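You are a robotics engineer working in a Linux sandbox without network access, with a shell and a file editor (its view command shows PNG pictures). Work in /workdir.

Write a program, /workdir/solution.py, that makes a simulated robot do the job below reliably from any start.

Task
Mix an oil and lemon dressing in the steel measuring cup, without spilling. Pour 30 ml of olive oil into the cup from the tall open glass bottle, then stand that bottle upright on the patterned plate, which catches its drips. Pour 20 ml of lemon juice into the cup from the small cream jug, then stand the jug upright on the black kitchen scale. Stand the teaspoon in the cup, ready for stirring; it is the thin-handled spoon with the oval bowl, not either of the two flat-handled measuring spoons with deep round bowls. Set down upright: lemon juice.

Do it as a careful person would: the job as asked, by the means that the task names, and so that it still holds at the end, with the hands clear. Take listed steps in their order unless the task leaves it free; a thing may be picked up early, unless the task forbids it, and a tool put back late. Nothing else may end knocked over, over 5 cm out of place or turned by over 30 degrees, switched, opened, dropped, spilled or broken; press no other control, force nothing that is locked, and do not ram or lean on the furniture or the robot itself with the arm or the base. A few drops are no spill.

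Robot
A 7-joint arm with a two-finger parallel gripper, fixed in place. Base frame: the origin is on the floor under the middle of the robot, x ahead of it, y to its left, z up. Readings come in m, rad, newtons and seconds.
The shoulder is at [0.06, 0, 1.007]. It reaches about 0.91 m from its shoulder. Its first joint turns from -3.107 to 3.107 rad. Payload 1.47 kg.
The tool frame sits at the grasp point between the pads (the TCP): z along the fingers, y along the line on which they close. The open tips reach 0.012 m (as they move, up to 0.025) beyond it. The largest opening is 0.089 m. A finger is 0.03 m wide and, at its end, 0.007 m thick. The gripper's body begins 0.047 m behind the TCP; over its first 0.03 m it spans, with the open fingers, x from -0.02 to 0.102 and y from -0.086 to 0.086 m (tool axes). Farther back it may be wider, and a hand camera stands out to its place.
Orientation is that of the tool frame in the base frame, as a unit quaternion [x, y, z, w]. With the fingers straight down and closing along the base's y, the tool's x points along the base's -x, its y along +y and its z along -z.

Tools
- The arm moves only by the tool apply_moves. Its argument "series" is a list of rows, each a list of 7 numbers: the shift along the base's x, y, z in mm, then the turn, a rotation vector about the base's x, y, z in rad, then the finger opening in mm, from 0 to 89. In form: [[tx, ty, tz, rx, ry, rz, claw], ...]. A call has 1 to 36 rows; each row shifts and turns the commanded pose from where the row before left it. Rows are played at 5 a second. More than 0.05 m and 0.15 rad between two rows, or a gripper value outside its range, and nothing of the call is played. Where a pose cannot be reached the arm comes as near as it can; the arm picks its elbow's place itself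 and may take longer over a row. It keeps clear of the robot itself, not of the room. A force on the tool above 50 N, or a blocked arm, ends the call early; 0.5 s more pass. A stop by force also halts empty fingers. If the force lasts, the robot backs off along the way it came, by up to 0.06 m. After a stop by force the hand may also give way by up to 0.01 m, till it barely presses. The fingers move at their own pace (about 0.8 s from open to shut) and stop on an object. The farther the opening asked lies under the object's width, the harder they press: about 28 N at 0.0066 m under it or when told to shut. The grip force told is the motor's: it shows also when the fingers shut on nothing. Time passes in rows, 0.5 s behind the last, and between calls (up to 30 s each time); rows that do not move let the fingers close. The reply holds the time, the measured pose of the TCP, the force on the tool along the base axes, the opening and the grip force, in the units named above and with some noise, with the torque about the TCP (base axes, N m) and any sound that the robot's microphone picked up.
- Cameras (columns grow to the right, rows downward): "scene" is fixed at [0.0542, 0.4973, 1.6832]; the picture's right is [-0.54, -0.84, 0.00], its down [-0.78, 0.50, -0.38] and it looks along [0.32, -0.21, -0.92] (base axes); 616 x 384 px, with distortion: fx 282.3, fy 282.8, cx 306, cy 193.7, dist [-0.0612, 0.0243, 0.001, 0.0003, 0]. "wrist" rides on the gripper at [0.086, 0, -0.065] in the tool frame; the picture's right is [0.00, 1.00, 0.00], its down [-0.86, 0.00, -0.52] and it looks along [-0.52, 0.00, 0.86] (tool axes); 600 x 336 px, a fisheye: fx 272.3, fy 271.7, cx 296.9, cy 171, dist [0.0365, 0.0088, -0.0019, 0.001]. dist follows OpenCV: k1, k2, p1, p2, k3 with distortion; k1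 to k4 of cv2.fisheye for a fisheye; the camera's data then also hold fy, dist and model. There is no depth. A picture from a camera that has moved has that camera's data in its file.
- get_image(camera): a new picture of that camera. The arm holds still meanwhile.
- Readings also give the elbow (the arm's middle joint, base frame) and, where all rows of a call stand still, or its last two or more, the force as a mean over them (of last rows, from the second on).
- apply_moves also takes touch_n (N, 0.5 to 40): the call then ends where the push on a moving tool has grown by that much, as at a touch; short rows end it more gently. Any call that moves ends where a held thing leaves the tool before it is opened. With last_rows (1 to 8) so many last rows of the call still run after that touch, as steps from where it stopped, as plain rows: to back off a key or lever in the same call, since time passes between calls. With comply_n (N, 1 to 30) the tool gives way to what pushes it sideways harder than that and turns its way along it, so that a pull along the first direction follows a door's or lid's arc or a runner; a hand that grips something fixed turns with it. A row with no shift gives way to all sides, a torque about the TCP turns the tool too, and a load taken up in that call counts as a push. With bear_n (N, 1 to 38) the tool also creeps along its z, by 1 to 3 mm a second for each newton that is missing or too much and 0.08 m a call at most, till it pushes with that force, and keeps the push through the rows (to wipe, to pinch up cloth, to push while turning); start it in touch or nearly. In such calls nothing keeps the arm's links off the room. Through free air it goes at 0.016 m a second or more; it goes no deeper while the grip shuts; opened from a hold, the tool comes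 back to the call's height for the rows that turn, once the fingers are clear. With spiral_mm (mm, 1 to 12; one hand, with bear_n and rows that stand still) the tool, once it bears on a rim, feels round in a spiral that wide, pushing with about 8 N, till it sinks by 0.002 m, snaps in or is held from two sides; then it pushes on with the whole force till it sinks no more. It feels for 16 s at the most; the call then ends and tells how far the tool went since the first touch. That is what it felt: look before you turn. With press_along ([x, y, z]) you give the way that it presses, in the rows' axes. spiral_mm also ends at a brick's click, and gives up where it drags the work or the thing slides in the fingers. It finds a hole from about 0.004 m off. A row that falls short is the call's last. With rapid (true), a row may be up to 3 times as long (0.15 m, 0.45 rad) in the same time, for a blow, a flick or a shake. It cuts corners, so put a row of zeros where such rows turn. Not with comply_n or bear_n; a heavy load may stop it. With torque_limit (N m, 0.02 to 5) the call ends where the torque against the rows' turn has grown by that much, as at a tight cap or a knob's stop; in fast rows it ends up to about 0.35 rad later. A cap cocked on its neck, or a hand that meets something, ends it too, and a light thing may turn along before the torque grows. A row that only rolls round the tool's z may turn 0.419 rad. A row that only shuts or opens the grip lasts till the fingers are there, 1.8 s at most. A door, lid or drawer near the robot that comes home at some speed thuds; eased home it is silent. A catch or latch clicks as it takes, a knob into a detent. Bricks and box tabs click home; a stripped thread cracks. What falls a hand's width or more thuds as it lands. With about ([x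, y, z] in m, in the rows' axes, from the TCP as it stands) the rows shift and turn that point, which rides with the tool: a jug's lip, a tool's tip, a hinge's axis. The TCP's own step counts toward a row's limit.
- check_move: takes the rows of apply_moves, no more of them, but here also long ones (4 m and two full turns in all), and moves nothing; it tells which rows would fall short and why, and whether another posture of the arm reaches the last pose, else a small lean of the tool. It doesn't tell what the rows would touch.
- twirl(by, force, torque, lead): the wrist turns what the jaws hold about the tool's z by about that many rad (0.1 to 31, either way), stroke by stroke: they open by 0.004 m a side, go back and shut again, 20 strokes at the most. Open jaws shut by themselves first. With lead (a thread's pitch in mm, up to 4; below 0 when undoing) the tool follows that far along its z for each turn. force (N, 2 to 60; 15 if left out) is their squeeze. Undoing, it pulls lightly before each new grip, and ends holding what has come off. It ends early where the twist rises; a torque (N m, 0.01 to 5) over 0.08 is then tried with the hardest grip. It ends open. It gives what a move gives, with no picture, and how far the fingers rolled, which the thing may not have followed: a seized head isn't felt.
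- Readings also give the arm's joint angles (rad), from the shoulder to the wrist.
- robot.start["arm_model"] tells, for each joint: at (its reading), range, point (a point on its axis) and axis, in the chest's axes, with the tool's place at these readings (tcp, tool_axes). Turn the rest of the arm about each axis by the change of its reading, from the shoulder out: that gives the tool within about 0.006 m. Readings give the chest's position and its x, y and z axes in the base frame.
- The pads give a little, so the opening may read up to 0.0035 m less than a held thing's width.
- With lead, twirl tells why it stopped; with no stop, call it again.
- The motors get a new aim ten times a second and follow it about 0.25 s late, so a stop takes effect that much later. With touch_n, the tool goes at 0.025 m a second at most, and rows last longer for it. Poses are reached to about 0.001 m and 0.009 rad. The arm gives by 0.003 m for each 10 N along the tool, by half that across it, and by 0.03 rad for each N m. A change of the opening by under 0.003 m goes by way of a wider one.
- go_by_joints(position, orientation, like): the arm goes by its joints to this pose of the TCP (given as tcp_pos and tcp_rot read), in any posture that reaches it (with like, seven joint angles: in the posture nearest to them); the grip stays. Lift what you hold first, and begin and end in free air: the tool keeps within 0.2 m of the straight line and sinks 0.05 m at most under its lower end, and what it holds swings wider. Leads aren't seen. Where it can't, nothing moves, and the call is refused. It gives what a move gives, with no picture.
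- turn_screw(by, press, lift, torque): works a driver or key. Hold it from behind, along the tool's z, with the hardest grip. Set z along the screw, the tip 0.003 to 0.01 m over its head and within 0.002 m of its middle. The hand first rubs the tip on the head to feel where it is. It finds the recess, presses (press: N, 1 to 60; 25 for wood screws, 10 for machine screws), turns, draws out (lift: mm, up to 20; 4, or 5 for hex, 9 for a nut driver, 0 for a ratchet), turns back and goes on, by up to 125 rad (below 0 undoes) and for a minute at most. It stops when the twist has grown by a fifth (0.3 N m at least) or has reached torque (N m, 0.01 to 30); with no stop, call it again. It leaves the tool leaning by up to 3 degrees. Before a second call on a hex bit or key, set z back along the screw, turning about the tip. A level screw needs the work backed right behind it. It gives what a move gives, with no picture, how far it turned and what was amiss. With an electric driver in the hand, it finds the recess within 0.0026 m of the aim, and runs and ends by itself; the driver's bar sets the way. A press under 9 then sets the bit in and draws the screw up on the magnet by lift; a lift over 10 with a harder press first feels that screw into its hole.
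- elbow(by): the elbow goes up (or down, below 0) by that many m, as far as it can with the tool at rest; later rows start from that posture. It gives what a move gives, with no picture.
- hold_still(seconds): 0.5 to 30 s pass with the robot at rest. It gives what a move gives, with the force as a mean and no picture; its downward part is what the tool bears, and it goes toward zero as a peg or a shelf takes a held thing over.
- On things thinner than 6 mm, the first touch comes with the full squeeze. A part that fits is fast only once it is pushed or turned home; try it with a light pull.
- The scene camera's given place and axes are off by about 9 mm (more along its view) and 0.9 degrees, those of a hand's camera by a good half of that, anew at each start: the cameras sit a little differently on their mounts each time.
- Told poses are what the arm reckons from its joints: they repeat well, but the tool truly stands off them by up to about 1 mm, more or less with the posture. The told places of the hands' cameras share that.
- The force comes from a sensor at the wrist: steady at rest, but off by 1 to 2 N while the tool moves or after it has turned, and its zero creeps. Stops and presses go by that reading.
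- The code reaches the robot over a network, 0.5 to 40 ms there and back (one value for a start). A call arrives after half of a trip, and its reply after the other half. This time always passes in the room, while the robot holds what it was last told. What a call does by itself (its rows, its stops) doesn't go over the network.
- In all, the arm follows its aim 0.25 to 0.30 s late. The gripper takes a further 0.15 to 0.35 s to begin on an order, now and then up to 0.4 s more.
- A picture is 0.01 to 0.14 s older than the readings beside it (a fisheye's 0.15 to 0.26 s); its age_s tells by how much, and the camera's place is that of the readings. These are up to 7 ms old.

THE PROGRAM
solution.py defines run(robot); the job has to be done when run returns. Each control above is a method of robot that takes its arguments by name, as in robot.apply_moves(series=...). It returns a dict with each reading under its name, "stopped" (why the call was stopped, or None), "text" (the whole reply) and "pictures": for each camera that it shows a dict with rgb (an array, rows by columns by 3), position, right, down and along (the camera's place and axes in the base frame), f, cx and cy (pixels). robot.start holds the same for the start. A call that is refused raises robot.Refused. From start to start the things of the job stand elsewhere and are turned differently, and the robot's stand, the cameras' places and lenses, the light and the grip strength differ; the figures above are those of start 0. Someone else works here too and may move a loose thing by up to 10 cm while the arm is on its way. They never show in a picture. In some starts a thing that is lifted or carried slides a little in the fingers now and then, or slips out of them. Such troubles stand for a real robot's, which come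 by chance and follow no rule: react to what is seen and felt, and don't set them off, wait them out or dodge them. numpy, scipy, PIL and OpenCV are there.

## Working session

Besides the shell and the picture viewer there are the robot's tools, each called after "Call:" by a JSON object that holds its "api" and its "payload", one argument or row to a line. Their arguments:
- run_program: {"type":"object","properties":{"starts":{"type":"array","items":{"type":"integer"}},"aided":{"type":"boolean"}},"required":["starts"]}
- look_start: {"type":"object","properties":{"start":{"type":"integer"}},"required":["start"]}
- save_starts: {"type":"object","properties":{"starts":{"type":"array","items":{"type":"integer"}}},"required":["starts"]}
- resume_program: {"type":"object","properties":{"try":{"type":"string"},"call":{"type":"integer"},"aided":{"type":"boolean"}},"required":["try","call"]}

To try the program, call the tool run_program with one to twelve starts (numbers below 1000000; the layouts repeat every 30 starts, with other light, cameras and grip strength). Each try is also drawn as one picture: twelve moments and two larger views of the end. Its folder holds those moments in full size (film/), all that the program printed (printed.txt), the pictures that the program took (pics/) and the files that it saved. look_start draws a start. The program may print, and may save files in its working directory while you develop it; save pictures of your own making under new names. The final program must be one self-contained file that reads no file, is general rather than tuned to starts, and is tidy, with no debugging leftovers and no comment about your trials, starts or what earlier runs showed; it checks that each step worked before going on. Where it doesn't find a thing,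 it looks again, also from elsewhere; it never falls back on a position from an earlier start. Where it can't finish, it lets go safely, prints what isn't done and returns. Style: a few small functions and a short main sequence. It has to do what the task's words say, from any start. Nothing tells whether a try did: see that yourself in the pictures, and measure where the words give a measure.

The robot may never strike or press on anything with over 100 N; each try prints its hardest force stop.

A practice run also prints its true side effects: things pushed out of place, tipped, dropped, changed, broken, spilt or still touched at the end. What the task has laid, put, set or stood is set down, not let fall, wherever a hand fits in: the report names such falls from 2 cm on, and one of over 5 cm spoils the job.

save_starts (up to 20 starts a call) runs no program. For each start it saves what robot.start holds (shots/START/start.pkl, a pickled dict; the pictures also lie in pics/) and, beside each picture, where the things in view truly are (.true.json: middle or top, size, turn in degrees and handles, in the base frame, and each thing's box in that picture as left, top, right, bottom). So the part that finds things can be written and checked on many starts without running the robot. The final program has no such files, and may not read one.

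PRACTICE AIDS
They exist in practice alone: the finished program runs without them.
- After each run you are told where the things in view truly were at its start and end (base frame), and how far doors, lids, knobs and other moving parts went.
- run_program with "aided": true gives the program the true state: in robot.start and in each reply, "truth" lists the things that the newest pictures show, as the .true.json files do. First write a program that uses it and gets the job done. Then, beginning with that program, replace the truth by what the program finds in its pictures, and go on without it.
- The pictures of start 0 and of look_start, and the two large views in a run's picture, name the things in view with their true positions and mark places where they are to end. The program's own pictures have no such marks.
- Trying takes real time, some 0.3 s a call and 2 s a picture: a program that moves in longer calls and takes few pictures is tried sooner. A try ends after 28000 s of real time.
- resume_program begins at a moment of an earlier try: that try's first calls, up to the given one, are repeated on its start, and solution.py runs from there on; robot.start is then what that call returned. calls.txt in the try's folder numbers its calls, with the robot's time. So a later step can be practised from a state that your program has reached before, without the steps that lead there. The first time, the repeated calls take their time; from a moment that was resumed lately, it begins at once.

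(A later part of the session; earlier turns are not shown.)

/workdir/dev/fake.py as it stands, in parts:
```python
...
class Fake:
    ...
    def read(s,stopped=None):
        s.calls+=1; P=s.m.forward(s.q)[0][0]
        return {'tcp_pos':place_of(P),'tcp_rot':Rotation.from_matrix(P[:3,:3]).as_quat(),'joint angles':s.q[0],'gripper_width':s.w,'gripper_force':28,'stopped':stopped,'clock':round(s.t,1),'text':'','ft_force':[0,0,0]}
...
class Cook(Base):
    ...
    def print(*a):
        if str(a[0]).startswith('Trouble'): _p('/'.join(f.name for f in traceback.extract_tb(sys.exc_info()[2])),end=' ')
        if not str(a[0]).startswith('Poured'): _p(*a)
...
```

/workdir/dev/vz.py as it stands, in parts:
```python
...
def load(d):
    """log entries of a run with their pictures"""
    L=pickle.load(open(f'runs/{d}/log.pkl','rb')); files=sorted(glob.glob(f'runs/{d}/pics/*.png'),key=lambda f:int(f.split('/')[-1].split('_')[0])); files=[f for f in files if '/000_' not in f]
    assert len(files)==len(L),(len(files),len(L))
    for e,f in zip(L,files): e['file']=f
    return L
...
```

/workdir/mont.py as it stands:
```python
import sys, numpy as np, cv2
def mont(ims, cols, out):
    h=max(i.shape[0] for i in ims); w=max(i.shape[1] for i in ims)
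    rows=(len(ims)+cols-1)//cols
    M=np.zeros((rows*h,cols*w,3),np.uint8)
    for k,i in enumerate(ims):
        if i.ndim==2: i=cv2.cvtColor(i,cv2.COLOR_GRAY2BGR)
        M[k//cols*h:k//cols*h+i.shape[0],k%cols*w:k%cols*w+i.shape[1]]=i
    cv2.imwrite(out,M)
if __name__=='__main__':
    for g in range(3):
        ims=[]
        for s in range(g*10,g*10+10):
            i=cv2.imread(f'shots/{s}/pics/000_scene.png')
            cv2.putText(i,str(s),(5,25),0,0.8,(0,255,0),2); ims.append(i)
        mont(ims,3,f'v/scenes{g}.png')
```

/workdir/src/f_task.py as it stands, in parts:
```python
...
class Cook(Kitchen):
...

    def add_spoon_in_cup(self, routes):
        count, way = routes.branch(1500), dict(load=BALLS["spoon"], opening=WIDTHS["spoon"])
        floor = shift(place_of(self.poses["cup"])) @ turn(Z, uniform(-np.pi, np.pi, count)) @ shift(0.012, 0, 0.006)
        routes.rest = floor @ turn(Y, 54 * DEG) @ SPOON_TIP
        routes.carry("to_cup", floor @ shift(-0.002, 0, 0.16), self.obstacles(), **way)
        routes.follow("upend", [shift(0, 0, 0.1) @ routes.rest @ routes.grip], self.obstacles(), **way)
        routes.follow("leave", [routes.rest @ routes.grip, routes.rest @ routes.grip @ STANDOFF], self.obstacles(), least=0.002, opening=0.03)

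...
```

```bash
cd /workdir && cat src/a_geom.py src/b_see.py src/b_things.py
```

```text
"""Mix an oil and lemon dressing in the steel measuring cup.

Things are found by fitting their outlines to the pictures.  Each handling (grasp, carry, pour, set
down) is chosen from many sampled routes, played through on a model of the arm.  The liquids are dosed
in small pours, with the level in the cup measured after each.  Lengths are in m, angles in rad.
"""
import time
from contextlib import suppress
from dataclasses import dataclass
from functools import partial

import cv2
import numpy as np
from numpy.linalg import inv, norm
from scipy import interpolate, ndimage
from scipy.spatial.transform import Rotation

X, Y, Z = np.eye(3)
DEG = np.pi / 180
COUNTER = 0.9
RNG = np.random.default_rng(0)
uniform = RNG.uniform


class Trouble(Exception):
    """A step could not be done."""


class NoWay(Trouble):
    def __str__(self):
        return "the arm has no clear way"


# ---------------------------------------------------------------- poses (4 x 4, singly or in batches)

def shift(*xyz):
    v = np.stack(np.broadcast_arrays(*xyz), -1) if len(xyz) == 3 else np.asarray(xyz[0], float)
    pose = np.tile(np.eye(4), v.shape[:-1] + (1, 1))
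    pose[..., :3, 3] = v
    return pose


def turn(axis, angle=1.0):
    v = np.asarray(axis) * np.asarray(angle, float)[..., None]
    pose = np.tile(np.eye(4), v.shape[:-1] + (1, 1))
    pose[..., :3, :3] = Rotation.from_rotvec(v.reshape(-1, 3)).as_matrix().reshape(v.shape + (3,))
    return pose


def place_of(pose):
    return pose[..., :3, 3]


def carried(pose, points):
    """Points given in the frame of a pose, in the base frame."""
    return points @ np.swapaxes(pose[..., :3, :3], -1, -2) + place_of(pose)[..., None, :]


def carried_balls(pose, balls):
    """The same for balls, which are rows of x, y, z and radius."""
    centres = carried(pose, balls[:, :3])
    return np.concatenate([centres, np.broadcast_to(balls[:, 3:], centres.shape[:-1] + (1,))], -1)


def gap(a, b):
    """Shift and rotation vector that lead from pose a to pose b."""
    rot = b[..., :3, :3] @ np.swapaxes(a[..., :3, :3], -1, -2)
    rotvec = Rotation.from_matrix(rot.reshape(-1, 3, 3)).as_rotvec().reshape(rot.shape[:-1])
    return place_of(b) - place_of(a), rotvec


def moved(pose, step, rotvec):
    out = turn(rotvec) @ pose
    out[..., :3, 3] = place_of(pose) + step
    return out


def heading(direction):
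    return np.arctan2(direction[..., 1], direction[..., 0])


def upright(pose, height):
    """The pose without its lean, at a height."""
    return shift(*pose[:2, 3], height) @ turn(Z, heading(pose[:3, 0]))


def wrapped(angle):
    return (angle + np.pi) % (2 * np.pi) - np.pi


def pointing(azimuth, pitch):
    """The tool pointing along an azimuth, pitch below level, with its camera on top."""
    return turn(Z, azimuth) @ turn(Y, np.pi / 2 + pitch) @ turn(Z, np.pi)


# ---------------------------------------------------------------- pictures, and outlines fitted to them

CAMERA = shift(0.0864, 0, -0.0642) @ turn(Y, -31.1 * DEG) @ turn(Z, np.pi / 2)
BLURS = np.array([0.4, 1, 2, 3.5, 6])
UPRIGHT = [0.0025, 0.0025, 0, 0, 0, 0.05]       # how far a first guess at a standing thing may be off


class Picture:
    """A picture of the wrist camera with its geometry, and the directions of its edges as doubled complex
    angles.  What the balls (x, y, z, radius) hide is left out, and so are red things, as none is needed."""

    def __init__(self, data, correction=np.eye(4), balls=()):
        self.data, self.told = data, shift(data["position"])
        self.told[:3, :3] = np.transpose([data["right"], data["down"], data["along"]])
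        self.tool = self.told @ inv(CAMERA)
        self.axes, self.position = (self.told @ correction)[:3, :3], place_of(self.told @ correction)
        self.colour = np.log(cv2.GaussianBlur(data["rgb"].astype(np.float32), (0, 0), 0.7) + 12)
        rows, columns = np.indices(self.colour.shape[:2])
        pixels = columns + 1j * rows
        self.shown = np.abs(pixels - data["cx"] - 1j * data["cy"]) < 1.12 * data["f"]
        self.shown &= ~ndimage.binary_dilation(ndimage.binary_opening(self.colour @ (1, -1, 0) > 0.8), iterations=3)
        for *centre, radius in balls:
            size = 1.1 * data["f"] * np.arcsin(min(1, radius / norm(centre - self.position)))
            self.shown &= np.abs(pixels - self.pixel(np.array(centre))) > size
        slope = (cv2.Scharr(self.colour, -1, 1, 0) + 1j * cv2.Scharr(self.colour, -1, 0, 1)) / 32
        energy = (np.abs(slope) ** 2).sum(2)
        edges = self.shown * (slope ** 2).sum(2) / (energy + 12 * np.median(energy))
        self.edges = [ndimage.gaussian_filter(edges, blur) for blur in BLURS]

    def pixel(self, points):
        """Where points appear, as column + 1j * row."""
        x, y, z = np.moveaxis((points - self.position) @ self.axes, -1, 0)
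        k, off = self.data["dist"], np.sqrt(x * x + y * y) + 1e-9
        t = np.arctan2(off, z)
        t2 = np.minimum(t * t, 2)
        scale = t / off * (1 + t2 * (k[0] + t2 * (k[1] + t2 * (k[2] + t2 * k[3]))))
        return self.data["cx"] + self.data["f"] * scale * x + 1j * (self.data["cy"] + self.data["fy"] * scale * y)

    @staticmethod
    def sample(layer, pixel, order=1):
        return ndimage.map_coordinates(layer, [pixel.imag, pixel.real], order=order)


def spaced(line, spacing):
    """Evenly spaced rows along a line of rows (x, y, z, radius) given in mm, and its direction at each."""
    line = np.array(line, float) / 1000
    ends = np.r_[0, np.cumsum(norm(np.diff(line[:, :3], axis=0), axis=1))]
    curve, along = interpolate.PchipInterpolator(ends, line), np.arange(spacing / 2, ends[-1], spacing)
    return curve(along), curve(along, 1)[:, :3]


def ring(radius, height, thick=0.0, spout=0.0, wide=1.0):
    """A level ring, perhaps drawn out along x to a spout that takes that much of it to either side."""
    angle = np.linspace(-np.pi, np.pi, 73)
    out = np.maximum(0, 1 - np.hypot(angle, 0.1) / wide)
    radius = radius + spout * (out / out.max()) ** 2
    return np.c_[radius * np.cos(angle), radius * np.sin(angle), np.full(73, height), np.full(73, thick)]


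def mirrored(line):
    return [line, np.array(line) * (1, -1, 1, 1)]


class Shape:
    """The outline of a thing, in mm: rods along lines, the profile (radius, height) of a round body, and
    lines beside it that are bare of edges.  A search first tries its core, in so many turns, every slack m."""

    def __init__(self, lines, profile=None, bare=(), spacing=0.002, slack=0.005, core=None, turns=1):
        parts = [spaced(line, spacing) for line in [*lines, *bare]]
        self.rods, self.directions = (np.vstack(part) for part in zip(*parts))
        self.signs = np.concatenate([np.full(len(rods), 1 if k < len(lines) else -1) for k, (rods, _) in enumerate(parts)])
        self.profile, self.slack, self.core, self.turns = np.zeros((3, 0)), slack, core or self, turns
        self.middle = self.rods[:, :3].mean(0)
        if profile:
            radius, height = np.array(profile).T / 1000
            curve, height = interpolate.PchipInterpolator(height, radius), np.linspace(height[0], height[-1], 2000)
            length = height + 0.03 * np.cumsum(np.abs(np.gradient(np.arctan(curve(height, 1)))))
            height = np.interp(np.arange(length[0], length[-1], spacing), length, height)
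            self.profile = np.array([height, curve(height), curve(height, 1)])
            self.middle = Z * height.mean()

    def edges(self, poses, eye, every):
        """The outline's points and directions as seen from the eye, and how each of them counts."""
        rods, back = self.rods[::every], poses[:, :3, :3].swapaxes(1, 2)
        points, directions = carried(poses, rods[:, :3]), self.directions[::every] @ back
        side = np.cross(directions, points - eye)
        points += side * (rods[:, 3] * (-1) ** np.arange(len(rods)) / norm(side, axis=2))[..., None]
        parts = [(points, directions, np.broadcast_to(self.signs[::every], points.shape[:2]))]
        height, radius, slope = self.profile[:, ::every]
        x, y, z = np.einsum("nji,ni->jn", back, eye - place_of(poses))[..., None]
        cosine = (radius + slope * (z - height)) / (np.hypot(x, y) + 1e-9)
        for side in (-1, 1):
            angle = np.arctan2(y, x) + side * np.arccos(np.clip(cosine, -1, 1))
            out = np.stack([np.cos(angle), np.sin(angle), 0 * angle], -1)
            points = carried(poses, out * radius[:, None] + Z * height[:, None])
            parts.append((points, np.cross((out - Z * slope[:, None]) @ back, points - eye), np.abs(cosine) < 1))
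        return (np.concatenate(part, 1) for part in zip(*parts))

    def match(self, pictures, poses, slack=0.0, every=1):
        """How well the pictures' edges follow the outline in each pose, give or take the slack: from 0 (by
        chance) to 1."""
        total, count = np.zeros((2, len(poses)))
        for picture in pictures:
            rays = carried(poses, self.middle[None])[:, 0] - picture.position
            distance = norm(rays, axis=1)
            ahead = np.flatnonzero(rays @ picture.axes[:, 2] > 0.35 * distance)
            for part in np.split(ahead, range(2000, len(ahead), 2000)) if len(ahead) else ():
                points, directions, shows = self.edges(poses[part], picture.position, every)
                pixel = picture.pixel(points)
                way = picture.pixel(points + 1e-4 * directions) - pixel
                blur = np.abs(BLURS - slack * picture.data["f"] / np.median(distance[ahead])).argmin()
                found = picture.sample(picture.edges[blur], pixel, int(blur < 2))
                total[part] -= np.where(shows < 0, np.abs(found), shows * (found * way.conj() / (way + 1e-12)).real).sum(1)
                count[part] += ((shows > 0) & picture.sample(picture.shown, pixel, 0)).sum(1)
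        return total / np.maximum(count, 0.7 * ((self.signs > 0).sum() + self.profile.shape[1]) / every * len(pictures) ** 0.45)

    def settle(self, pictures, pose, spread, frame=None, rounds=12):
        """The best matching pose near the given one, and its match.  spread: how far it may be off along
        x, y and z and in its turns about them, in the given frame or else its own."""
        mean, scatter, weights = np.zeros(6), np.diag(spread), np.linspace(2, 0, 12) / 12
        frame = pose if frame is None else frame
        for left in np.linspace(1, 0, rounds):
            change = mean + RNG.normal(0, 1, (200, len(scatter))) @ scatter
            poses = frame @ turn(change[:, 3:]) @ shift(change[:, :3]) @ inv(frame) @ pose
            match = self.match(pictures, poses, 0.6 * max(spread[:3]) * left ** 3, 3 if left > 0.3 else 1)
            best = change[np.argsort(0.002 * ((change / np.maximum(spread, 1e-9)) ** 2).sum(1) - match)[:12]]
            mean, scatter = weights @ best, (best - mean) * np.sqrt(weights)[:, None]
        return poses[match.argmax()], match.max()

    def pick(self, pictures, poses, slack, spread, middle=np.eye(4)):
        """The best matching pose near any of the given ones, and its match.  It turns about the middle."""
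        best = poses[np.argsort(-self.match(pictures, poses, slack, 2))[:4]]
        return max((self.settle(pictures, pose, spread, pose @ middle, 9) for pose in best), key=lambda fit: fit[1])

    def search(self, pictures, origin, low, high, avoid=()):
        """The best matching upright pose, and its match.  It lies between two corners (x, y) in the
        frame of the origin, and outside the circles (x, y, radius) to avoid."""
        def best(shape, poses, count, slack, by_turn=1):
            poses = poses[np.argsort(-shape.match(pictures, poses, slack, 5))]
            cells = np.c_[place_of(poses) / (2 * self.slack), by_turn * 2 * heading(poses[:, :3, 0])].round()
            return poses[np.sort(np.unique(cells, axis=0, return_index=True)[1])[:count]]

        slack = min(self.slack, np.sqrt(np.prod(np.subtract(high, low)) / 8000))
        x, y, spin = np.mgrid[low[0]:high[0]:slack, low[1]:high[1]:slack, :self.turns].reshape(3, -1)
        poses = origin @ shift(x, y, 0) @ turn(Z, (spin + uniform(0, 1, len(x))) * np.pi / self.turns)
        for x, y, radius in avoid:
            poses = poses[norm(place_of(poses)[:, :2] - (x, y), axis=1) > radius]
        poses = best(self.core, poses, 150, slack, 0)[:, None] @ turn(Z, np.arange(0, 360, 5) * DEG)
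        for count, slack in ((100, slack), (25, 0.5 * slack)):
            jitter = RNG.normal(0, 0.7, (50, 3)) * (slack, slack, 15 * slack)
            poses = best(self, poses.reshape(-1, 4, 4), count, slack)[:, None] @ shift(jitter * (1, 1, 0)) @ turn(Z, jitter[:, 2])
        poses = [self.settle(pictures, pose, UPRIGHT, rounds=8)[0] for pose in best(self, poses.reshape(-1, 4, 4), 6, slack / 2)]
        pose = max(poses, key=lambda pose: self.trust(pictures, pose) + self.match(pictures, pose[None])[0])
        pose, _ = self.pick(pictures, pose @ turn(Z, np.arange(0, 360, 12) * DEG), 0.001, UPRIGHT)
        return pose, self.trust(pictures, pose)

    def trust(self, pictures, pose):
        """The mean match of an upright pose in the three pictures that show most of it, which need not
        quite agree on its place."""
        def hidden(picture):
            pixel = picture.pixel(carried(pose, self.rods[:, :3]))
            return norm(place_of(pose) - picture.position) - picture.sample(picture.shown, pixel, 0).mean()

        return np.mean([self.settle([picture], pose, UPRIGHT, rounds=7)[1] for picture in sorted(pictures, key=hidden)[:3]])


FINGERS = Shape(mirrored([(15, 52.9, -26, 0), (15, 52.9, -5, 0)]) + mirrored([(15, 52, -3, 0), (15, 52, 12.1, 0)])
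                + mirrored([(15, 52, 12.1, 0), (15, 46, 12.1, 0)]) + mirrored([(13, 44.5, 11.8, 0), (-13.9, 44.5, 11.8, 0)])
                + mirrored([(-13.9, 44.5, 11.8, 0), (-13.9, 44.5, -20, 0)]), spacing=0.001)


def mounting(pictures):
    """How the wrist camera stands off its told pose, by where the open fingers appear in its pictures."""
    picture, tool = pictures[0], pictures[0].tool
    picture.edges = [np.mean(layers, 0) for layers in zip(*(each.edges for each in pictures))]
    poses = tool @ shift(RNG.normal(0, 0.006, (5000, 3)))
    seen, _ = FINGERS.settle([picture], poses[FINGERS.match([picture], poses, 0.001, 3).argmax()], [0.002] * 6, rounds=18)
    return inv(picture.told) @ tool @ inv(seen) @ picture.told


def rod(radius, *points):
    """A line through points (x, z)."""
    return [(x, 0, z, radius) for x, z in points]


def frame(left, right, half, height):
    """The four sides of a level oblong."""
    return [[(x, -half, height, 0), (x, half, height, 0)] for x in (left, right)] + mirrored([(left, half, height, 0), (right, half, height, 0)])


class Teaspoon(Shape):
    """Much else has its outline, so it must also be dark on the bright counter, and less like a measuring spoon."""
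    rivals = [Shape([ring(radius, 0.87 * radius), rod(7, (-radius - 21, 0.7 * radius), (-radius - 107, 1))], spacing=0.001) for radius in (14.7, 21)]

    @staticmethod
    def stands_out(picture, pose):
        """The part of the bowl's outline that is darker within than without."""
        within, without = (picture.pixel(carried(pose, ring(1, 7)[:, :3] * (radius + 8.4, radius, 1) / 1000)) for radius in (11.5, 17))
        light, shown = picture.colour[..., 0], picture.sample(picture.shown, without, 0)
        darker = picture.sample(light, without) > np.maximum(picture.sample(light, within) + 0.08, np.percentile(light, 70) - 0.7)
        return (darker & shown).sum() / max(shown.sum(), 30)

    def trust(self, pictures, pose):
        rival = max(shape.trust(pictures, shape.settle(pictures, pose, [0.006, 0.004, 0, 0, 0, 0.05])[0]) for shape in self.rivals)
        match, plain = super().trust(pictures, pose), max(self.stands_out(picture, pose) for picture in pictures)
        return match - max(0, rival - match) - 0.5 * max(0, 0.6 - plain)

    def search(self, pictures, origin, low, high, avoid=()):
        fits = []
        while len(fits) < 4 and all(match < 0.42 for _, match in fits):
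            fits.append(super().search(pictures, origin, low, high, [*avoid, *((*place_of(pose)[:2], 0.02) for pose, _ in fits)]))
        return max(fits, key=lambda fit: fit[1])


SPOON_HANDLE = [(-23, 0, 12.5, 2.3), (-44, 0, 11, 1.8), (-79, 0, 6.9, 3.2), (-115, 0, 3.2, 4.2)]
SHAPES = dict(      # in the order in which they are looked for
    scale=Shape(frame(-108.8, 108.8, 84, 16) + frame(-97.8, -72.9, 30.3, 18), spacing=0.005, slack=0.012, turns=8),
    bowl=Shape([ring(116.3, 91.8)], spacing=0.006, slack=0.008),
    plate=Shape([ring(114.6, 20.3), ring(79.4, 14.8), ring(64.9, 4.5)], spacing=0.006, slack=0.008),
    jug=Shape([ring(29.4, 98.5, 1.1, 7.5, 0.76), rod(5.7, (-32, 84), (-50, 86), (-64, 79), (-71.6, 65), (-66, 48), (-53, 33), (-40, 26))],
              [(28.8, 0), (31.1, 8), (34.8, 20), (37.6, 35), (35, 52), (32.2, 66), (30.4, 80)]),
    cup=Shape([ring(42.4, 64.4, 0.75, 5.6, 0.6), rod(1.15, (-43, 60), (-58, 59.4), (-65.4, 54), (-71, 35))], [(23.7, 0), (25.7, 2), (34.6, 31), (40.7, 60)]),
    salt=Shape([ring(42.4, 45, 1.8)], [(40, 0), (43, 4), (43.3, 40)]),
    bottle=Shape([ring(12.6, 245.7, 1), ring(11.4, 267.6), rod(28.3, (0, 15), (0, 120))],
                 [(27, 0), (31.2, 5), (31.2, 166), (29, 175), (24, 185), (18.8, 195), (13.6, 205), (12.5, 215), (12.5, 240)], spacing=0.003),
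    spoon=Teaspoon([ring(14, 7.4) * (1.6, 1, 1, 1), SPOON_HANDLE],
                   bare=[[(45, 0, 0, 2), (28, 0, 0, 2)], [(-25, 0, 0, 13), (-110, 0, 0, 14)], [(20, 0, 0, 23), (-20, 0, 0, 23)]],
                   spacing=0.001, slack=0.004, core=Shape([ring(17, 7)], spacing=0.0012)))
CLOSE_UPS = dict(   # what shows of a thing in the hand, or right before it
    bottle=Shape([ring(12.9, 245.7, 1.4)], [(31.1, 110), (31.1, 166), (30.7, 170), (29.2, 175), (24, 185), (18.65, 195), (13.75, 205),
                                            (12.6, 210), (12.1, 220), (12.1, 240)], spacing=0.0012),
    jug=Shape([ring(30.35, 100.1, 0, 8.2, 0.7), rod(6.4, (-40, 88), (-50, 87.3), (-60.8, 81.6), (-70.3, 68.9), (-69.6, 56))], spacing=0.001),
    cup=Shape([ring(42.4, 64, 1.0, 5.6, 0.6)], spacing=0.0005),
    spoon=Shape([SPOON_HANDLE], spacing=0.0007))


def aiming(pictures, poses):
    """The turn of the wrist camera about the fingertips that makes all pictures agree on where these things are."""
    tips, rows = np.array([0, 0.035, 0.1]), [np.eye(3, 4 + 2 * len(poses)) * 0.05]
    for k, (name, pose) in enumerate(poses.items()):
        for picture in pictures:
            seen, match = SHAPES[name].settle([picture], pose, [0.004, 0.004, 0, 0, 0, 0.015], rounds=9)
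            ray = place_of(seen) - picture.position
            moves = np.cross(picture.axes.T, ray - picture.axes @ tips)
            moves -= ray * moves[:, 2:] / ray[2]
            row = np.c_[-moves[:, :2].T, np.eye(2, 2 * len(poses), 2 * k), place_of(seen)[:2] - place_of(pose)[:2]]
            rows.append(row * (match > 0.35) * (ray[2] / norm(ray)) ** 2)
    rows = np.vstack(rows)
    return shift(tips) @ turn(np.linalg.lstsq(rows[:, :-1], rows[:, -1], rcond=None)[0][:3]) @ shift(-tips)
```

```bash
cd /workdir && cat src/c_plan.py src/d_arm.py; cat dev/st.py dev/log.py dev/disp.py dev/n.py dev/ix.py
```

```text
# ---------------------------------------------------------------- a model of the arm, and routes tried on it

SHOULDER = np.array([0.06, 0.0, 1.007])
MAST = (-0.11, 0.175, 0.035, 1.5)            # obstacles are upright cylinders: x, y, radius, top
HEAD = np.array([-0.08, 0.18, 1.55, 0.12])
OPEN = 0.089
PALM = [(0, y, -0.07, 0.025) for y in (-0.03, 0, 0.03)] + [(0, y, -0.11, 0.036) for y in (-0.017, 0.017)] + [
    (0.089, 0, -0.086, 0.021), (0.055, 0, -0.115, 0.015), (-0.042, 0, -0.104, 0.025), (0, 0, -0.165, 0.045),
    (0, 0, -0.21, 0.043), (0, 0, -0.255, 0.043)]


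def hand_balls(opening):
    """Balls (x, y, z, radius) that cover the hand, in the tool frame."""
    y, tip = opening / 2, 0.025 - 1.6 * opening ** 2
    finger = [(x, y + 0.005, tip - back, 0.009) for x in (-0.008, 0.008) for back in (0.008, 0.03)]
    finger += [(0, 0.04 + 0.75 * y, -0.045 - 0.6 * y, 0.013), (0, 0.02 + 0.85 * y, -0.045, 0.013)]
    return np.array(PALM + finger + [(x, -y, z, r) for x, y, z, r in finger])


def clear_of(balls, obstacles):
    """The least distance from the balls of each candidate to the obstacles.  One that hangs overhead has
    minus the height of its bottom for a top."""
    x, y, radius, top = np.array(obstacles).T
    side = np.hypot(balls[..., :1] - x, balls[..., 1:2] - y) - radius
    above = np.sign(top) * balls[..., 2:3] - top
    distance = np.where((side > 0) & (above > 0), np.hypot(side, above), np.maximum(side, above))
    return (distance.min(-1) - balls[..., 3]).min(-1)


def apart(a, b):
    """The least distance between two sets of balls, for each candidate."""
    return (norm(a[:, :, None, :3] - b[:, None, :, :3], axis=3) - a[:, :, None, 3] - b[:, None, :, 3]).min((1, 2))


class ArmModel:
    """Kinematics and clearances for batches of joint angles."""

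    def __init__(self, start):
        told, chest = start["arm_model"], np.array(start["chest position"])
        self.at, (self.low, self.high) = np.array(told["at"]), np.array(told["range"]).T
        self.low[3] = 0.53      # the elbow is never quite stretched
        self.points = np.vstack([told["point"], told["tcp"]]) + chest
        self.axes = np.array(told["axis"]) / norm(told["axis"], axis=1, keepdims=True)
        self.cross = np.cross(np.eye(3), self.axes[:, None])
        self.tool = Rotation.from_matrix(np.transpose(told["tool_axes"])).as_matrix()

    def forward(self, q):
        """The tool's pose, and the joints' places and axes."""
        a = (q - self.at)[..., None, None]
        turns = np.eye(3) + np.sin(a) * self.cross + (1 - np.cos(a)) * (self.cross @ self.cross)
        points, axes, rot = np.empty((len(q), 8, 3)), np.empty((len(q), 7, 3)), np.eye(3)
        points[:, 0] = self.points[0]
        for i in range(7):
            rot = rot @ turns[:, i]
            axes[:, i] = rot @ self.axes[i]
            points[:, i + 1] = points[:, i] + rot @ (self.points[i + 1] - self.points[i])
        pose = shift(points[:, 7])
        pose[:, :3, :3] = rot @ self.tool
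        return pose, points[:, :7], axes

    def reach(self, q, goal, rounds, damping=1e-4):
        """The joints nearest to q that reach the goals, as the robot picks them, and what is left over."""
        for done in range(rounds + 1):
            pose, points, axes = self.forward(q)
            error = np.hstack(gap(pose, goal))
            if done == rounds:
                return q, np.abs(error).max(1)
            jac = np.concatenate([np.cross(axes, place_of(pose)[:, None] - points), axes], 2)
            step = (jac @ np.linalg.solve(jac.swapaxes(1, 2) @ jac + damping * np.eye(6), error[..., None]))[..., 0]
            q = np.clip(q + step / np.maximum(1, 2 * np.abs(step).max(1, keepdims=True)), self.low, self.high)

    def freedom(self, q):
        return np.minimum(q - self.low, self.high - q).min(1)

    def balls(self, q, opening):
        """Balls that cover the upper arm (3), the forearm (4), the wrist (3) and the hand."""
        pose, points, axes = self.forward(q)
        upper = [points[:, 2] - axes[:, 2] * back for back in (0.2, 0.1, 0)]
        fore = [points[:, 3] - axes[:, 3] * 0.03] + [points[:, 4] - axes[:, 4] * back for back in (0.3, 0.23, 0.16)]
        wrist = [points[:, 4] - axes[:, 4] * 0.09 - axes[:, 5] * 0.04, points[:, 4] - axes[:, 5] * 0.045, points[:, 4]]
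        radii = np.tile([0.06, 0.06, 0.06, 0.085, 0.06, 0.055, 0.05, 0.05, 0.052, 0.052], (len(q), 1))
        return np.hstack([np.dstack([np.stack(upper + fore + wrist, 1), radii]), carried_balls(pose, hand_balls(opening))])

    def clearance(self, q, obstacles, opening=OPEN, touching=()):
        """The room left to the obstacles and the robot itself.  The hand may meet the things in touching,
        which the rest of the arm has to keep off."""
        balls = self.balls(q, opening)
        return np.min([clear_of(balls, [MAST, *obstacles]), clear_of(balls[:, :10], [MAST, *touching]),
                       clear_of(balls[:, 5:], [(*SHOULDER[:2], 0.075, 1.075)]), apart(balls, HEAD[None, None]),
                       apart(balls[:, 7:], balls[:, :3]), apart(balls[:, 10:], balls[:, 3:7]) + 0.01], 0)


class Routes:
    """Candidate routes of the hand, extended leg by leg; those that the arm can't follow drop out.
    Whatever array is set as an attribute holds one row for each candidate."""

    def __init__(self, model, q, **choices):
        self.model, self.actual = model, False
        self.first = self.q = q
        self.pose = model.forward(q)[0]
        self.freedom, self.cost = np.ones(len(q)), np.zeros(len(q))
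        vars(self).update(choices)

    @classmethod
    def anywhere(cls, model, poses, **choices):
        """Routes that begin at the poses, in whatever posture."""
        seeds = uniform(0.7 * model.low, 0.7 * model.high, (len(poses), 7))
        seeds[:, 0] = heading(place_of(poses) - SHOULDER) + RNG.normal(0, 0.8, len(poses))
        seeds[:, 1:3] *= 0.5
        q, error = model.reach(seeds, poses, 25, 1e-3)
        routes = cls(model, q, **choices)
        routes.pose = poses
        routes.keep((error < 1e-3) & (model.freedom(q) > 0.15))
        return routes

    def __len__(self):
        return len(self.q)

    def keep(self, which):
        vars(self).update({name: rows[which] for name, rows in vars(self).items() if isinstance(rows, np.ndarray)})
        if not len(self):
            raise NoWay

    def score(self):
        return np.minimum(self.freedom / 0.4, 1) - self.cost

    def branch(self, count):
        """Copy the candidates, the better ones more often, to try different next legs on them."""
        weight = np.exp(2.5 * (self.score() - self.score().max()))
        self.keep(RNG.choice(len(self), count, p=weight / weight.sum()))
        return count

    def follow(self, name, poses, obstacles, load=None, least=0.008, **hand):
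        """Add a leg through the poses.  load: balls of a held thing, whose frame the tool has at self.grip.
        From where the arm actually is, the leg may lead out of a tight spot."""
        def margins():
            room, freedom = self.model.clearance(self.q, obstacles, **hand), self.model.freedom(self.q)
            if load is not None:
                balls = carried_balls(self.pose @ inv(self.grip), load)
                room = np.minimum(room, clear_of(balls, [MAST, (*SHOULDER[:2], 0.12, 1.4), *obstacles]))
            return room, freedom, np.minimum(room - least, 0.1 * (freedom - 0.08))

        setattr(self, name, np.stack([np.broadcast_to(pose, self.pose.shape) for pose in poses], 1))
        self.room, self.need = np.full(len(self), 0.03), np.zeros(len(self))
        if self.actual:
            self.need, self.actual = margins()[2] - 0.002, False
        for k in range(len(poses)):
            step, rotvec = gap(self.pose, getattr(self, name)[:, k])
            parts = int(max(norm(step, axis=1).max() / 0.03, norm(rotvec, axis=1).max() / 0.15)) + 1
            self.step, self.rotvec = step / parts, rotvec / parts
            for _ in range(parts):
                self.pose = moved(self.pose, self.step, self.rotvec)
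                q, error = self.model.reach(self.q, self.pose, 2)
                swing, self.q = np.abs(q - self.q).max(1), q
                allowed = 0.02 + 2.5 * norm(self.rotvec, axis=1) + 10 * norm(self.step, axis=1)
                room, freedom, margin = margins()
                self.room, self.freedom = np.minimum(self.room, room), np.minimum(self.freedom, freedom)
                self.cost, self.need = self.cost + 0.04 * swing, np.maximum(self.need, margin - 0.002).clip(max=0)
                self.keep((error < 2e-3) & (swing < allowed) & (margin > self.need))
        self.cost = self.cost + 20 * (0.03 - self.room)

    def carry(self, name, goals, obstacles, load, **hand):
        """Add a leg that takes an upright held thing to the goals, turning it either way round."""
        begin, count = self.pose @ inv(self.grip), len(self)
        spin = wrapped(heading(goals[:, :3, 0]) - heading(begin[:, :3, 0]))
        spin -= 2 * np.pi * np.sign(spin) * (np.abs(spin) > uniform(1.5, 4, count))
        middle = (place_of(begin) + place_of(goals)) / 2
        middle[:, 2] = np.maximum(begin[:, 2, 3], goals[:, 2, 3]) + uniform(0, 0.1, count)
        middle[:, :2] += (middle - SHOULDER)[:, :2] * uniform(-0.15, 0.35, (count, 1))
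        via = shift(middle) @ turn(Z, heading(begin[:, :3, 0]) + spin / 2)
        self.follow(name, [via @ self.grip, goals @ self.grip], obstacles, load, **hand)

    def best(self, count=1):
        self.keep(np.argsort(-self.score())[:count])
        return self


def joint_line(a, b, step):
    return np.linspace(a, b, int(np.abs(b - a).max() / step) + 2)


def joint_way(model, start, goal, obstacles):
    """Joint angles to pass through on a clear way from start to goal."""
    need = min(0.05, model.clearance(np.array([start, goal]), obstacles).min() - 0.004)

    def free(a, b):
        return model.clearance(joint_line(a, b, 0.05), obstacles).min() >= need

    if free(start, goal):
        return [goal]
    trees = [[start]], [[goal]]
    for attempt in range(1500):
        near = start + (goal - start) * uniform() + RNG.normal(0, 0.25 + attempt / 400, 7)
        via = np.clip(near, model.low + 0.1, model.high - 0.1)
        joined = []
        for tree in trees:
            way = min(tree, key=lambda way: norm(way[-1] - via) + 0.5 * len(way))
            if free(way[-1], via):
                tree.append(way + [via])
                joined.append(way)
        if len(joined) == 2:
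            return joined[0][1:] + [via] + joined[1][::-1]
    raise NoWay
# ---------------------------------------------------------------- the arm itself

class Arm:
    """Moves the robot and keeps the pose and the opening that it was last told."""

    def __init__(self, robot):
        self.robot, self.reading, self.model = robot, robot.start, ArmModel(robot.start)
        self.pose, self.opening = self.measured(), OPEN

    def measured(self):
        return shift(self.reading["tcp_pos"]) @ turn(Rotation.from_quat(self.reading["tcp_rot"]).as_rotvec())

    def joints(self):
        return np.array(self.reading["joint angles"])

    def play(self, poses, **options):
        """Send one row for each pose.  Tells why the robot stopped early, if it did."""
        for k in range(0, len(poses), 36):
            rows = []
            for pose in poses[k:k + 36]:
                step, rotvec = gap(self.pose, pose)
                rows.append([*(1000 * step).tolist(), *rotvec.tolist(), 1000 * float(self.opening)])
                self.pose = pose
            self.reading = self.robot.apply_moves(series=rows, **options)
            step, rotvec = gap(self.pose, self.measured())
            if self.reading["stopped"] or norm(step) > 0.012 or norm(rotvec) > 0.08:
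                self.pose = self.measured()
                return self.reading["stopped"] or "fell short"
        return None

    def glide(self, poses, speed=0.12, **options):
        """Go through the poses, easing in and out so that nothing sloshes."""
        corners = np.array([self.pose, *poses])
        step, rotvec = gap(corners[:-1], corners[1:])
        length = np.maximum(norm(step, axis=1), 0.25 * norm(rotvec, axis=1)) + 1e-9
        ends = np.r_[0, np.cumsum(length)]
        count = np.arange(int(ends[-1] / (0.2 * speed) + 2 * min(1, ends[-1] / 0.03)) + 1)
        pace = np.minimum(np.minimum(count, count[::-1]) + 1, 3)
        along = np.cumsum(pace) / pace.sum() * ends[-1]
        leg = np.clip(np.searchsorted(ends, along) - 1, 0, len(length) - 1)
        part = ((along - ends[leg]) / length[leg])[:, None]
        return self.play(moved(corners[leg], step[leg] * part, rotvec[leg] * part), **options)

    def go(self, poses, speed=0.12, **options):
        stop = self.glide(poses, speed, **options)
        if stop:
            raise Trouble("the arm stopped: " + stop)

    def width(self):
        return self.reading["gripper_width"]

    def shoot(self):
        """What the wrist camera shows once the hand has come to rest."""
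        time.sleep(0.4)
        self.reading = {**self.reading, **self.robot.get_image(camera="wrist")}
        return self.reading["pictures"]["wrist"]

    def open_to(self, opening):
        self.opening = opening
        self.play([self.pose] * 3)

    def assume(self, q):
        """Go straight to a posture.  Tells why the robot did not get there, if it didn't."""
        pose = self.model.forward(q[None])[0][0]
        try:
            self.reading = self.robot.go_by_joints(position=place_of(pose).tolist(), like=q.tolist(),
                                                   orientation=Rotation.from_matrix(pose[:3, :3]).as_quat().tolist())
        except self.robot.Refused as refusal:
            return str(refusal)
        self.pose = self.measured() if self.reading["stopped"] else pose
        return self.reading["stopped"]

    def swing(self, goal, obstacles):
        """Take the empty hand to a posture, or back off if something is in the way."""
        for via in joint_way(self.model, self.joints(), goal, obstacles):
            for q in joint_line(self.joints(), via, 0.8)[1:]:
                last = self.joints()
                stop = self.assume(q)
                if stop:
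                    self.assume(last)
                    raise Trouble("the arm stopped: " + stop)
# a Cook in the state of a log entry
exec(open('/workdir/dev/vz.py').read())
for f in ('d_arm','e_kitchen','e_liquid','f_task'): exec(open(f'src/{f}.py').read())
class R0: pass
def cook_at(S,L,i,nxt=True):
    r=R0(); r.start=pickle.load(open(f'shots/{int(S)%30}/start.pkl','rb')); c=Cook(r); e=L[i]; n=L[i+1] if nxt and i+1<len(L) else e
    c.arm.reading=e['read']; c.arm.pose=e['pose']; c.poses=dict(n['poses']); c.held=e['held']; c.grip=n['grip'] if n['held']==e['held'] else e['grip']; c.first_grip=e['first_grip']; c.mount=e['mount']; return c
LEGS=[]; fo=Routes.follow
def follow(s,name,*a,**k):
    n=len(s)
    try: fo(s,name,*a,**k)
    finally: LEGS.append((name,n,len(s)))
Routes.follow=follow


import pickle, traceback
np.set_printoptions(precision=4, suppress=True, linewidth=170)
def truth_poses(truth):
    T={x['name']:x for x in truth}; out={}
    for key,n,off,add in (('bottle','olive oil bottle',0,0),('cup','steel measuring cup',0.015,0),('jug','lemon juice jug',-0.019,np.pi),('plate','salad plate',0,0),('scale','kitchen scale pan',0,np.pi/2),('spoon','teaspoon',0.0477,0),('salt','salt dish',0,0)):
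        if n in T:
            t=T[n]; c=t.get('centre',t.get('top')); z=t['foot_top_z'][0] if 'foot_top_z' in t and key!='scale' else COUNTER
            out[key]=shift(c[0],c[1],z)@turn(Z,t['yaw']*DEG)@shift(off,0,0)@turn(Z,add)@shift(-0.0177*(key=='scale'),0,0)
    if 'kitchen scale' in T and 'scale' not in out:
        t=T['kitchen scale']; out['scale']=shift(*t['centre'][:2],COUNTER)@turn(Z,t['yaw']*DEG+np.pi/2)
    return out
LOG=[]; NOTES=[]; TRUE={}; C=[]
def where(k=2): return '/'.join(f.name for f in traceback.extract_stack()[:-k] if f.filename==traceback.extract_stack()[-1].filename and f.name not in('run','run0','<lambda>','<module>','attempt','look','<genexpr>','wrapper'))
def note(*a): NOTES.append('%3d %5.0f '%(len(LOG)-1,C[0].arm.reading['clock'])+' '.join(('%.2f'%x if isinstance(x,float) else str(x)) for x in a))
def wrap(cls,name,after):
    f=getattr(cls,name)
    def wrapper(s,*a,**k):
        r=f(s,*a,**k)
        try: after(s,r,*a,**k)
        except Exception: NOTES.append(traceback.format_exc()[-200:])
        return r
    setattr(cls,name,wrapper)
def on_shoot(a,p):
    c=C[0]; r=a.reading; new=truth_poses(r.get('truth') or [])
    for n,P in new.items():
        if n in TRUE and n!=c.held and TRUE[n] is not None and norm(place_of(P)-place_of(TRUE[n]))>0.004: note('TRUTH moved',n,(1000*(place_of(P)-place_of(TRUE[n]))).round())
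    TRUE.update(new)
    if c.held: TRUE[c.held]=None
    LOG.append(dict({k:v for k,v in p.items() if k!='rgb'},cam='wrist',tag=where(3),truth=r.get('truth'),true={k:v for k,v in TRUE.items() if v is not None},poses=dict(c.poses),held=c.held,grip=c.grip,first_grip=c.first_grip,hand=c.hand(),pose=a.pose,mount=c.mount,read={k:v for k,v in r.items() if k not in('pictures','truth','arm_model')}))
wrap(Arm,'shoot',on_shoot)
M=[0,0]
wrap(Shape,'search',lambda s,r,*a:M.__setitem__(0,r[1]))
def on_pick(s,r,*a):
    M[1]=r[1]
    if s is CLOSE_UPS['spoon']: note('spoon in cup',float(r[1]))
wrap(Shape,'pick',on_pick)
def on_find(c,r,name,*a):
    e=''
    if TRUE.get(name) is not None and name in c.poses: st,rv=gap(TRUE[name],c.poses[name]); e='err %.0fmm'%(1000*norm(st[:2]))+(' %.0fd'%(rv[2]/DEG) if name in('jug','cup','spoon') else '')
    note('find',where(3)[-26:],name,float(M[0]),'' if r else 'NOT FOUND',e)
wrap(Kitchen,'find',on_find)
G=[None]
def on_hold(c,r,p):
    if c.grip is not G[0] and c.grip is not c.first_grip or not c.firm or M[1]<.42: note('hold',c.held,float(M[1]),'firm' if c.firm else 'LOOSE','dz %.0f'%(1000*(c.grip[2,3]-c.first_grip[2,3])),(gap(c.first_grip,c.grip)[1]/DEG).round(1),'w %.1f'%(1000*c.arm.width()))
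    G[0]=c.grip
wrap(Kitchen,'check_hold',on_hold)
wrap(Liquid,'add',lambda l,r,*pour:setattr(l,'last',pour))
def on_compare(l,r,h,loss):
    pour=getattr(l,'last',None); l.last=None
    note('pour %.2f %.2fs'%pour if pour else 'level '+l.vessel,'h',float(h*1000),'tint',float(loss[l.absorbs]),'-> %.1f+-%.1f onset %.2f+-%.2f tau %.1f'%(l.poured.mean(),l.poured.std(),l.onsets.mean(),l.onsets.std(),l.times.mean())); LOG[-1].update(pour=pour,level=(h,loss),est=l.poured.mean(),cup=C[0].poses['cup'])
wrap(Liquid,'compare',on_compare)
rel0=Cook.release
def release(c,rest):
    P=c.held_pose(); lean=norm(P[:2,2]); note('release',c.held,'lean %.1f height %.1f'%(lean/DEG,1000*(P[2,3]-FOOT*lean-rest[2,3]))); rel0(c,rest)
Cook.release=release
wrap(Arm,'play',lambda a,r,*x,**k:r and note('stop',where(3)[-30:],r[:40],np.round(a.reading['ft_force'],1)))
wrap(Cook,'__init__',lambda c,r,robot:(C.append(c),TRUE.update(truth_poses(robot.start.get('truth') or []))))
T0=Trouble.__init__
def tinit(s,*a):
    T0(s,*a); w=where(2)
    if not w.endswith('keep'): note('TROUBLE',w[-50:],*a)
Trouble.__init__=tinit
def display(c):
    place=c.poses['scale']@shift(-0.085,0,0); c.poses['display']=place; FOOTPRINTS['display']=[]; model=c.arm.model; n=3000; here=np.tile(c.arm.joints(),(n,1))
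    try:
        poses=place@pointing(uniform(-.9,.9,n),uniform(50,85,n)*DEG)@turn(Z,uniform(0,np.pi,n))@shift(0,0,-uniform(.2,.32,n))@inv(CAMERA); q,err=model.reach(here,poses,20,1e-3)
        r=Routes(model,q,cost=norm(q-here,axis=1)); r.keep((err<1e-3)&(model.freedom(q)>.15)&(model.clearance(q,c.obstacles())>.04)); c.arm.swing(r.best().q[0],c.obstacles()); c.look()
    except Trouble: note('no display view')
    del c.poses['display']
run0=run
def run(robot):
    try: run0(robot)
    except Exception: print(traceback.format_exc()[-600:])
    finally: pickle.dump(LOG,open('log.pkl','wb')); open('notes.txt','w').write('\n'.join(NOTES)+'\n')
# scale displays (jug on it) in the later pictures of a run: python3 dev/disp.py RUN START...
exec(open('/workdir/dev/vz.py').read())
rows=[]
for S in sys.argv[2:]:
    L=load(f'{sys.argv[1]}_start{S}'); ims=[]; c=[]
    last=max([i for i,e in enumerate(L) if e['held']=='jug'] or [len(L)])
    for i,e in enumerate(L):
        if i>last and 'scale' in e['poses']:
            p=pic(e,balls=False); P=e['poses']['scale']; m=place_of(P@shift(-.085,0,.018)); ray=m-p.position; px=p.pixel(m)
            if 25<px.real<575 and 20<px.imag<316 and ray@p.axes[:,2]>0: c.append((norm(ray)**2/-ray[2],i))
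    for _,i in sorted(c)[:3]:
            e=L[i]; p=pic(e,balls=False); P=e['poses']['scale']
            y,x=np.meshgrid(np.linspace(.045,-.045,150),np.linspace(-.064,-.106,70))
            px=p.pixel(carried(P,np.dstack([x,y,0*x+.018]).reshape(-1,3))).reshape(x.shape)
            im=cv2.remap(e['rgb'][...,::-1].copy(),px.real.astype('f4'),px.imag.astype('f4'),cv2.INTER_CUBIC)
            cv2.putText(im,'%s:%d'%(S,i),(2,10),0,0.4,(0,255,0),1); ims.append(im)
    while len(ims)<3: ims.append(np.zeros((70,150,3),'u1'))
    rows.append(np.hstack(ims))
while len(rows)%3: rows.append(rows[0]*0)
cv2.imwrite('v/s.png',np.vstack([np.hstack(rows[i:i+3]) for i in range(0,len(rows),3)]))
import sys,re
# condensed notes: python3 dev/n.py RUN START... 
run=sys.argv[1]
for s in sys.argv[2:]:
    print('==',s)
    for l in open(f'runs/{run}_start{s}/notes.txt'):
        m=re.search(r' find \S+ (\w+) (\d\.\d+) (NOT FOUND)? ?(?:err (\d+)mm)?(?: (-?\d+)d)?',l)
        if m and not m[3] and float(m[2])>=.42 and int(m[4] or 0)<7 and abs(int(m[5] or 0))<8: continue
        l=re.sub(r'stopped in row (\d+): the force on the tool',r'r\1',l)
        l=re.sub(r'\S*/(\w+/\w+/\w+)',r'\1',l)
        print(re.sub(' +',' ',l.rstrip()))
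# pictures by index with the believed outlines: python3 dev/ix.py cols scale RUN_startS:i,j,k ...
exec(open('/workdir/dev/vz.py').read())
c,k=int(sys.argv[1]),float(sys.argv[2]); ims=[]
for a in sys.argv[3:]:
    d,ii=a.split(':'); L=load(d.replace('_','_start'))
    for i in map(int,ii.split(',')):
        e=L[i]; p=pic(e,balls=False); items=[]
        if e['held'] in CLOSE_UPS:
            g=L[i+1]['grip'] if i+1<len(L) and L[i+1]['held']==e['held'] else e['grip']
            if e['held']!='spoon': items=[(Shape.__new__(Shape),None,None)][:0]+[(CLOSE_UPS[e['held']],p.tool@inv(g),(0,255,0))]
        im=overlay(p,items,k,1.2); cv2.putText(im,'%s %d %s'%(d,i,e['tag'][-22:]),(5,14),0,0.45,(0,255,255),1); ims.append(im)
while len(ims)%c: ims.append(ims[0]*0)
cv2.imwrite('v/s.png',np.vstack([np.hstack(ims[i:i+c]) for i in range(0,len(ims),c)]))
```

```bash
cd /workdir && cat dev/vz.py | head -40; cat > /tmp/a.py <<'EOF'
exec(open('/workdir/dev/vz.py').read())
import glob
for d in sorted(glob.glob('runs/0{16,19,21}_start*'.replace('{16,19,21}','[12][691]'))):
    try: L=pickle.load(open(d+'/log.pkl','rb'))
    except Exception as e: continue
    print(d[5:],len(L),[(i,e['tag'][-24:]) for i,e in enumerate(L) if 'spoon_in_cup' in e['tag']])
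EOF
python3 /tmp/a.py
```

```text
import sys,pickle,json,glob,time; sys.path[:0]=['.','dev']
for f in ('a_geom','b_see','b_things','c_plan'):
    try: exec(open(f'src/{f}.py').read())
    except FileNotFoundError: pass
from mont import mont
np.set_printoptions(precision=4,suppress=True,linewidth=170)
def tool_of(r): return shift(r['tcp_pos'])@turn(Rotation.from_quat(r['tcp_rot']).as_rotvec())
def overlay(p,items,k=1,gain=1.0,centre=None,half=70):
    im=np.clip(p.data['rgb'][...,::-1]*gain,0,255).astype('u1'); o=0
    if centre is not None:
        c=p.pixel(np.array(centre)); u,v=int(np.clip(c.real,-100,700)),int(np.clip(c.imag,-100,480)); im=cv2.copyMakeBorder(im,300,300,300,300,0)[v-half+300:v+half+300,u-half+300:u+half+300]; o=(u-half)+1j*(v-half)
    im=cv2.resize(im,None,fx=k,fy=k,interpolation=cv2.INTER_CUBIC)
    for sh,pose,col in items:
        P,D,ok=sh.edges(pose[None],p.position,1)
        for z in (p.pixel(P[ok>0])-o+0.5+0.5j)*k-0.5-0.5j:
            if abs(z)<1e4: cv2.circle(im,(int(round(z.real)),int(round(z.imag))),1 if k>1.5 else 0,col,-1)
    return im
def truth_poses(truth):
    T={x['name']:x for x in truth}; out={}
    for key,n,off,add in (('bottle','olive oil bottle',0,0),('cup','steel measuring cup',0.015,0),('jug','lemon juice jug',-0.019,np.pi),('plate','salad plate',0,0),('scale','kitchen scale pan',0,np.pi/2),('spoon','teaspoon',0.0477,0),('salt','salt dish',0,0),('big','big measuring spoon',0,0),('small','small measuring spoon',0,0)):
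        if n in T:
            t=T[n]; c=t.get('centre',t.get('top')); z=t['foot_top_z'][0] if 'foot_top_z' in t and key!='scale' else COUNTER
            out[key]=shift(c[0],c[1],z)@turn(Z,t['yaw']*DEG)@shift(off,0,0)@turn(Z,add)@shift(-0.0177*(key=='scale'),0,0)
    if 'kitchen scale' in T and 'scale' not in out:
        t=T['kitchen scale']; out['scale']=shift(*t['centre'][:2],COUNTER)@turn(Z,t['yaw']*DEG+np.pi/2)
    return out
def layout(S):
    W={}
    for c in ('scene','wrist'):
        t=json.load(open(f'shots/{S}/pics/000_{c}.true.json')); W.update(truth_poses(t if isinstance(t,list) else t['things']))
    return W
def load(d):
    """log entries of a run with their pictures"""
    L=pickle.load(open(f'runs/{d}/log.pkl','rb')); files=sorted(glob.glob(f'runs/{d}/pics/*.png'),key=lambda f:int(f.split('/')[-1].split('_')[0])); files=[f for f in files if '/000_' not in f]
    assert len(files)==len(L),(len(files),len(L))
    for e,f in zip(L,files): e['file']=f
    return L
def rgb(e):
    if 'rgb' not in e: e['rgb']=cv2.imread(e['file'])[...,::-1].copy()
    return e
011_start1 22 []
011_start10 14 []
011_start15 28 []
011_start22 28 []
011_start27 28 []
011_start3 22 []
011_start4 28 []
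011_start5 22 []
011_start7 22 []
011_start9 22 []
016_start0 58 [(57, 'n/spoon_in_cup/look_over')]
016_start11 83 [(82, 'n/spoon_in_cup/look_over')]
016_start12 68 [(67, 'n/spoon_in_cup/look_over')]
016_start14 66 [(65, 'n/spoon_in_cup/look_over')]
016_start16 73 [(72, 'n/spoon_in_cup/look_over')]
016_start17 84 [(83, 'n/spoon_in_cup/look_over')]
016_start22 95 [(94, 'n/spoon_in_cup/look_over')]
016_start3 105 []
016_start6 56 [(55, 'n/spoon_in_cup/look_over')]
016_start7 109 []
016_start8 60 []
016_start9 56 [(55, 'n/spoon_in_cup/look_over')]
019_start18 64 [(63, 'n/spoon_in_cup/look_over')]
019_start19 60 [(59, 'n/spoon_in_cup/look_over')]
019_start20 54 [(53, 'n/spoon_in_cup/look_over')]
019_start21 57 [(56, 'n/spoon_in_cup/look_over')]
019_start23 54 [(53, 'n/spoon_in_cup/look_over')]
019_start24 55 [(54, 'n/spoon_in_cup/look_over')]
019_start25 67 [(66, 'n/spoon_in_cup/look_over')]
019_start26 117 []
019_start3 62 [(61, 'n/spoon_in_cup/look_over')]
019_start7 56 [(55, 'n/spoon_in_cup/look_over')]
019_start8 52 [(51, 'n/spoon_in_cup/look_over')]
019_start9 59 [(58, 'n/spoon_in_cup/look_over')]
021_start40 75 [(74, 'n/spoon_in_cup/look_over')]
021_start42 104 [(103, 'n/spoon_in_cup/look_over')]
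021_start43 98 [(76, 'n/spoon_in_cup/look_over')]
021_start45 52 [(51, 'n/spoon_in_cup/look_over')]
021_start47 62 [(61, 'n/spoon_in_cup/look_over')]
021_start52 64 [(63, 'n/spoon_in_cup/look_over')]
021_start57 75 [(74, 'n/spoon_in_cup/look_over')]
021_start59 66 [(65, 'n/spoon_in_cup/look_over')]
021_start61 59 [(58, 'n/spoon_in_cup/look_over')]
021_start62 73 [(72, 'n/spoon_in_cup/look_over')]
021_start64 63 [(62, 'n/spoon_in_cup/look_over')]
021_start65 74 [(73, 'n/spoon_in_cup/look_over')]
```

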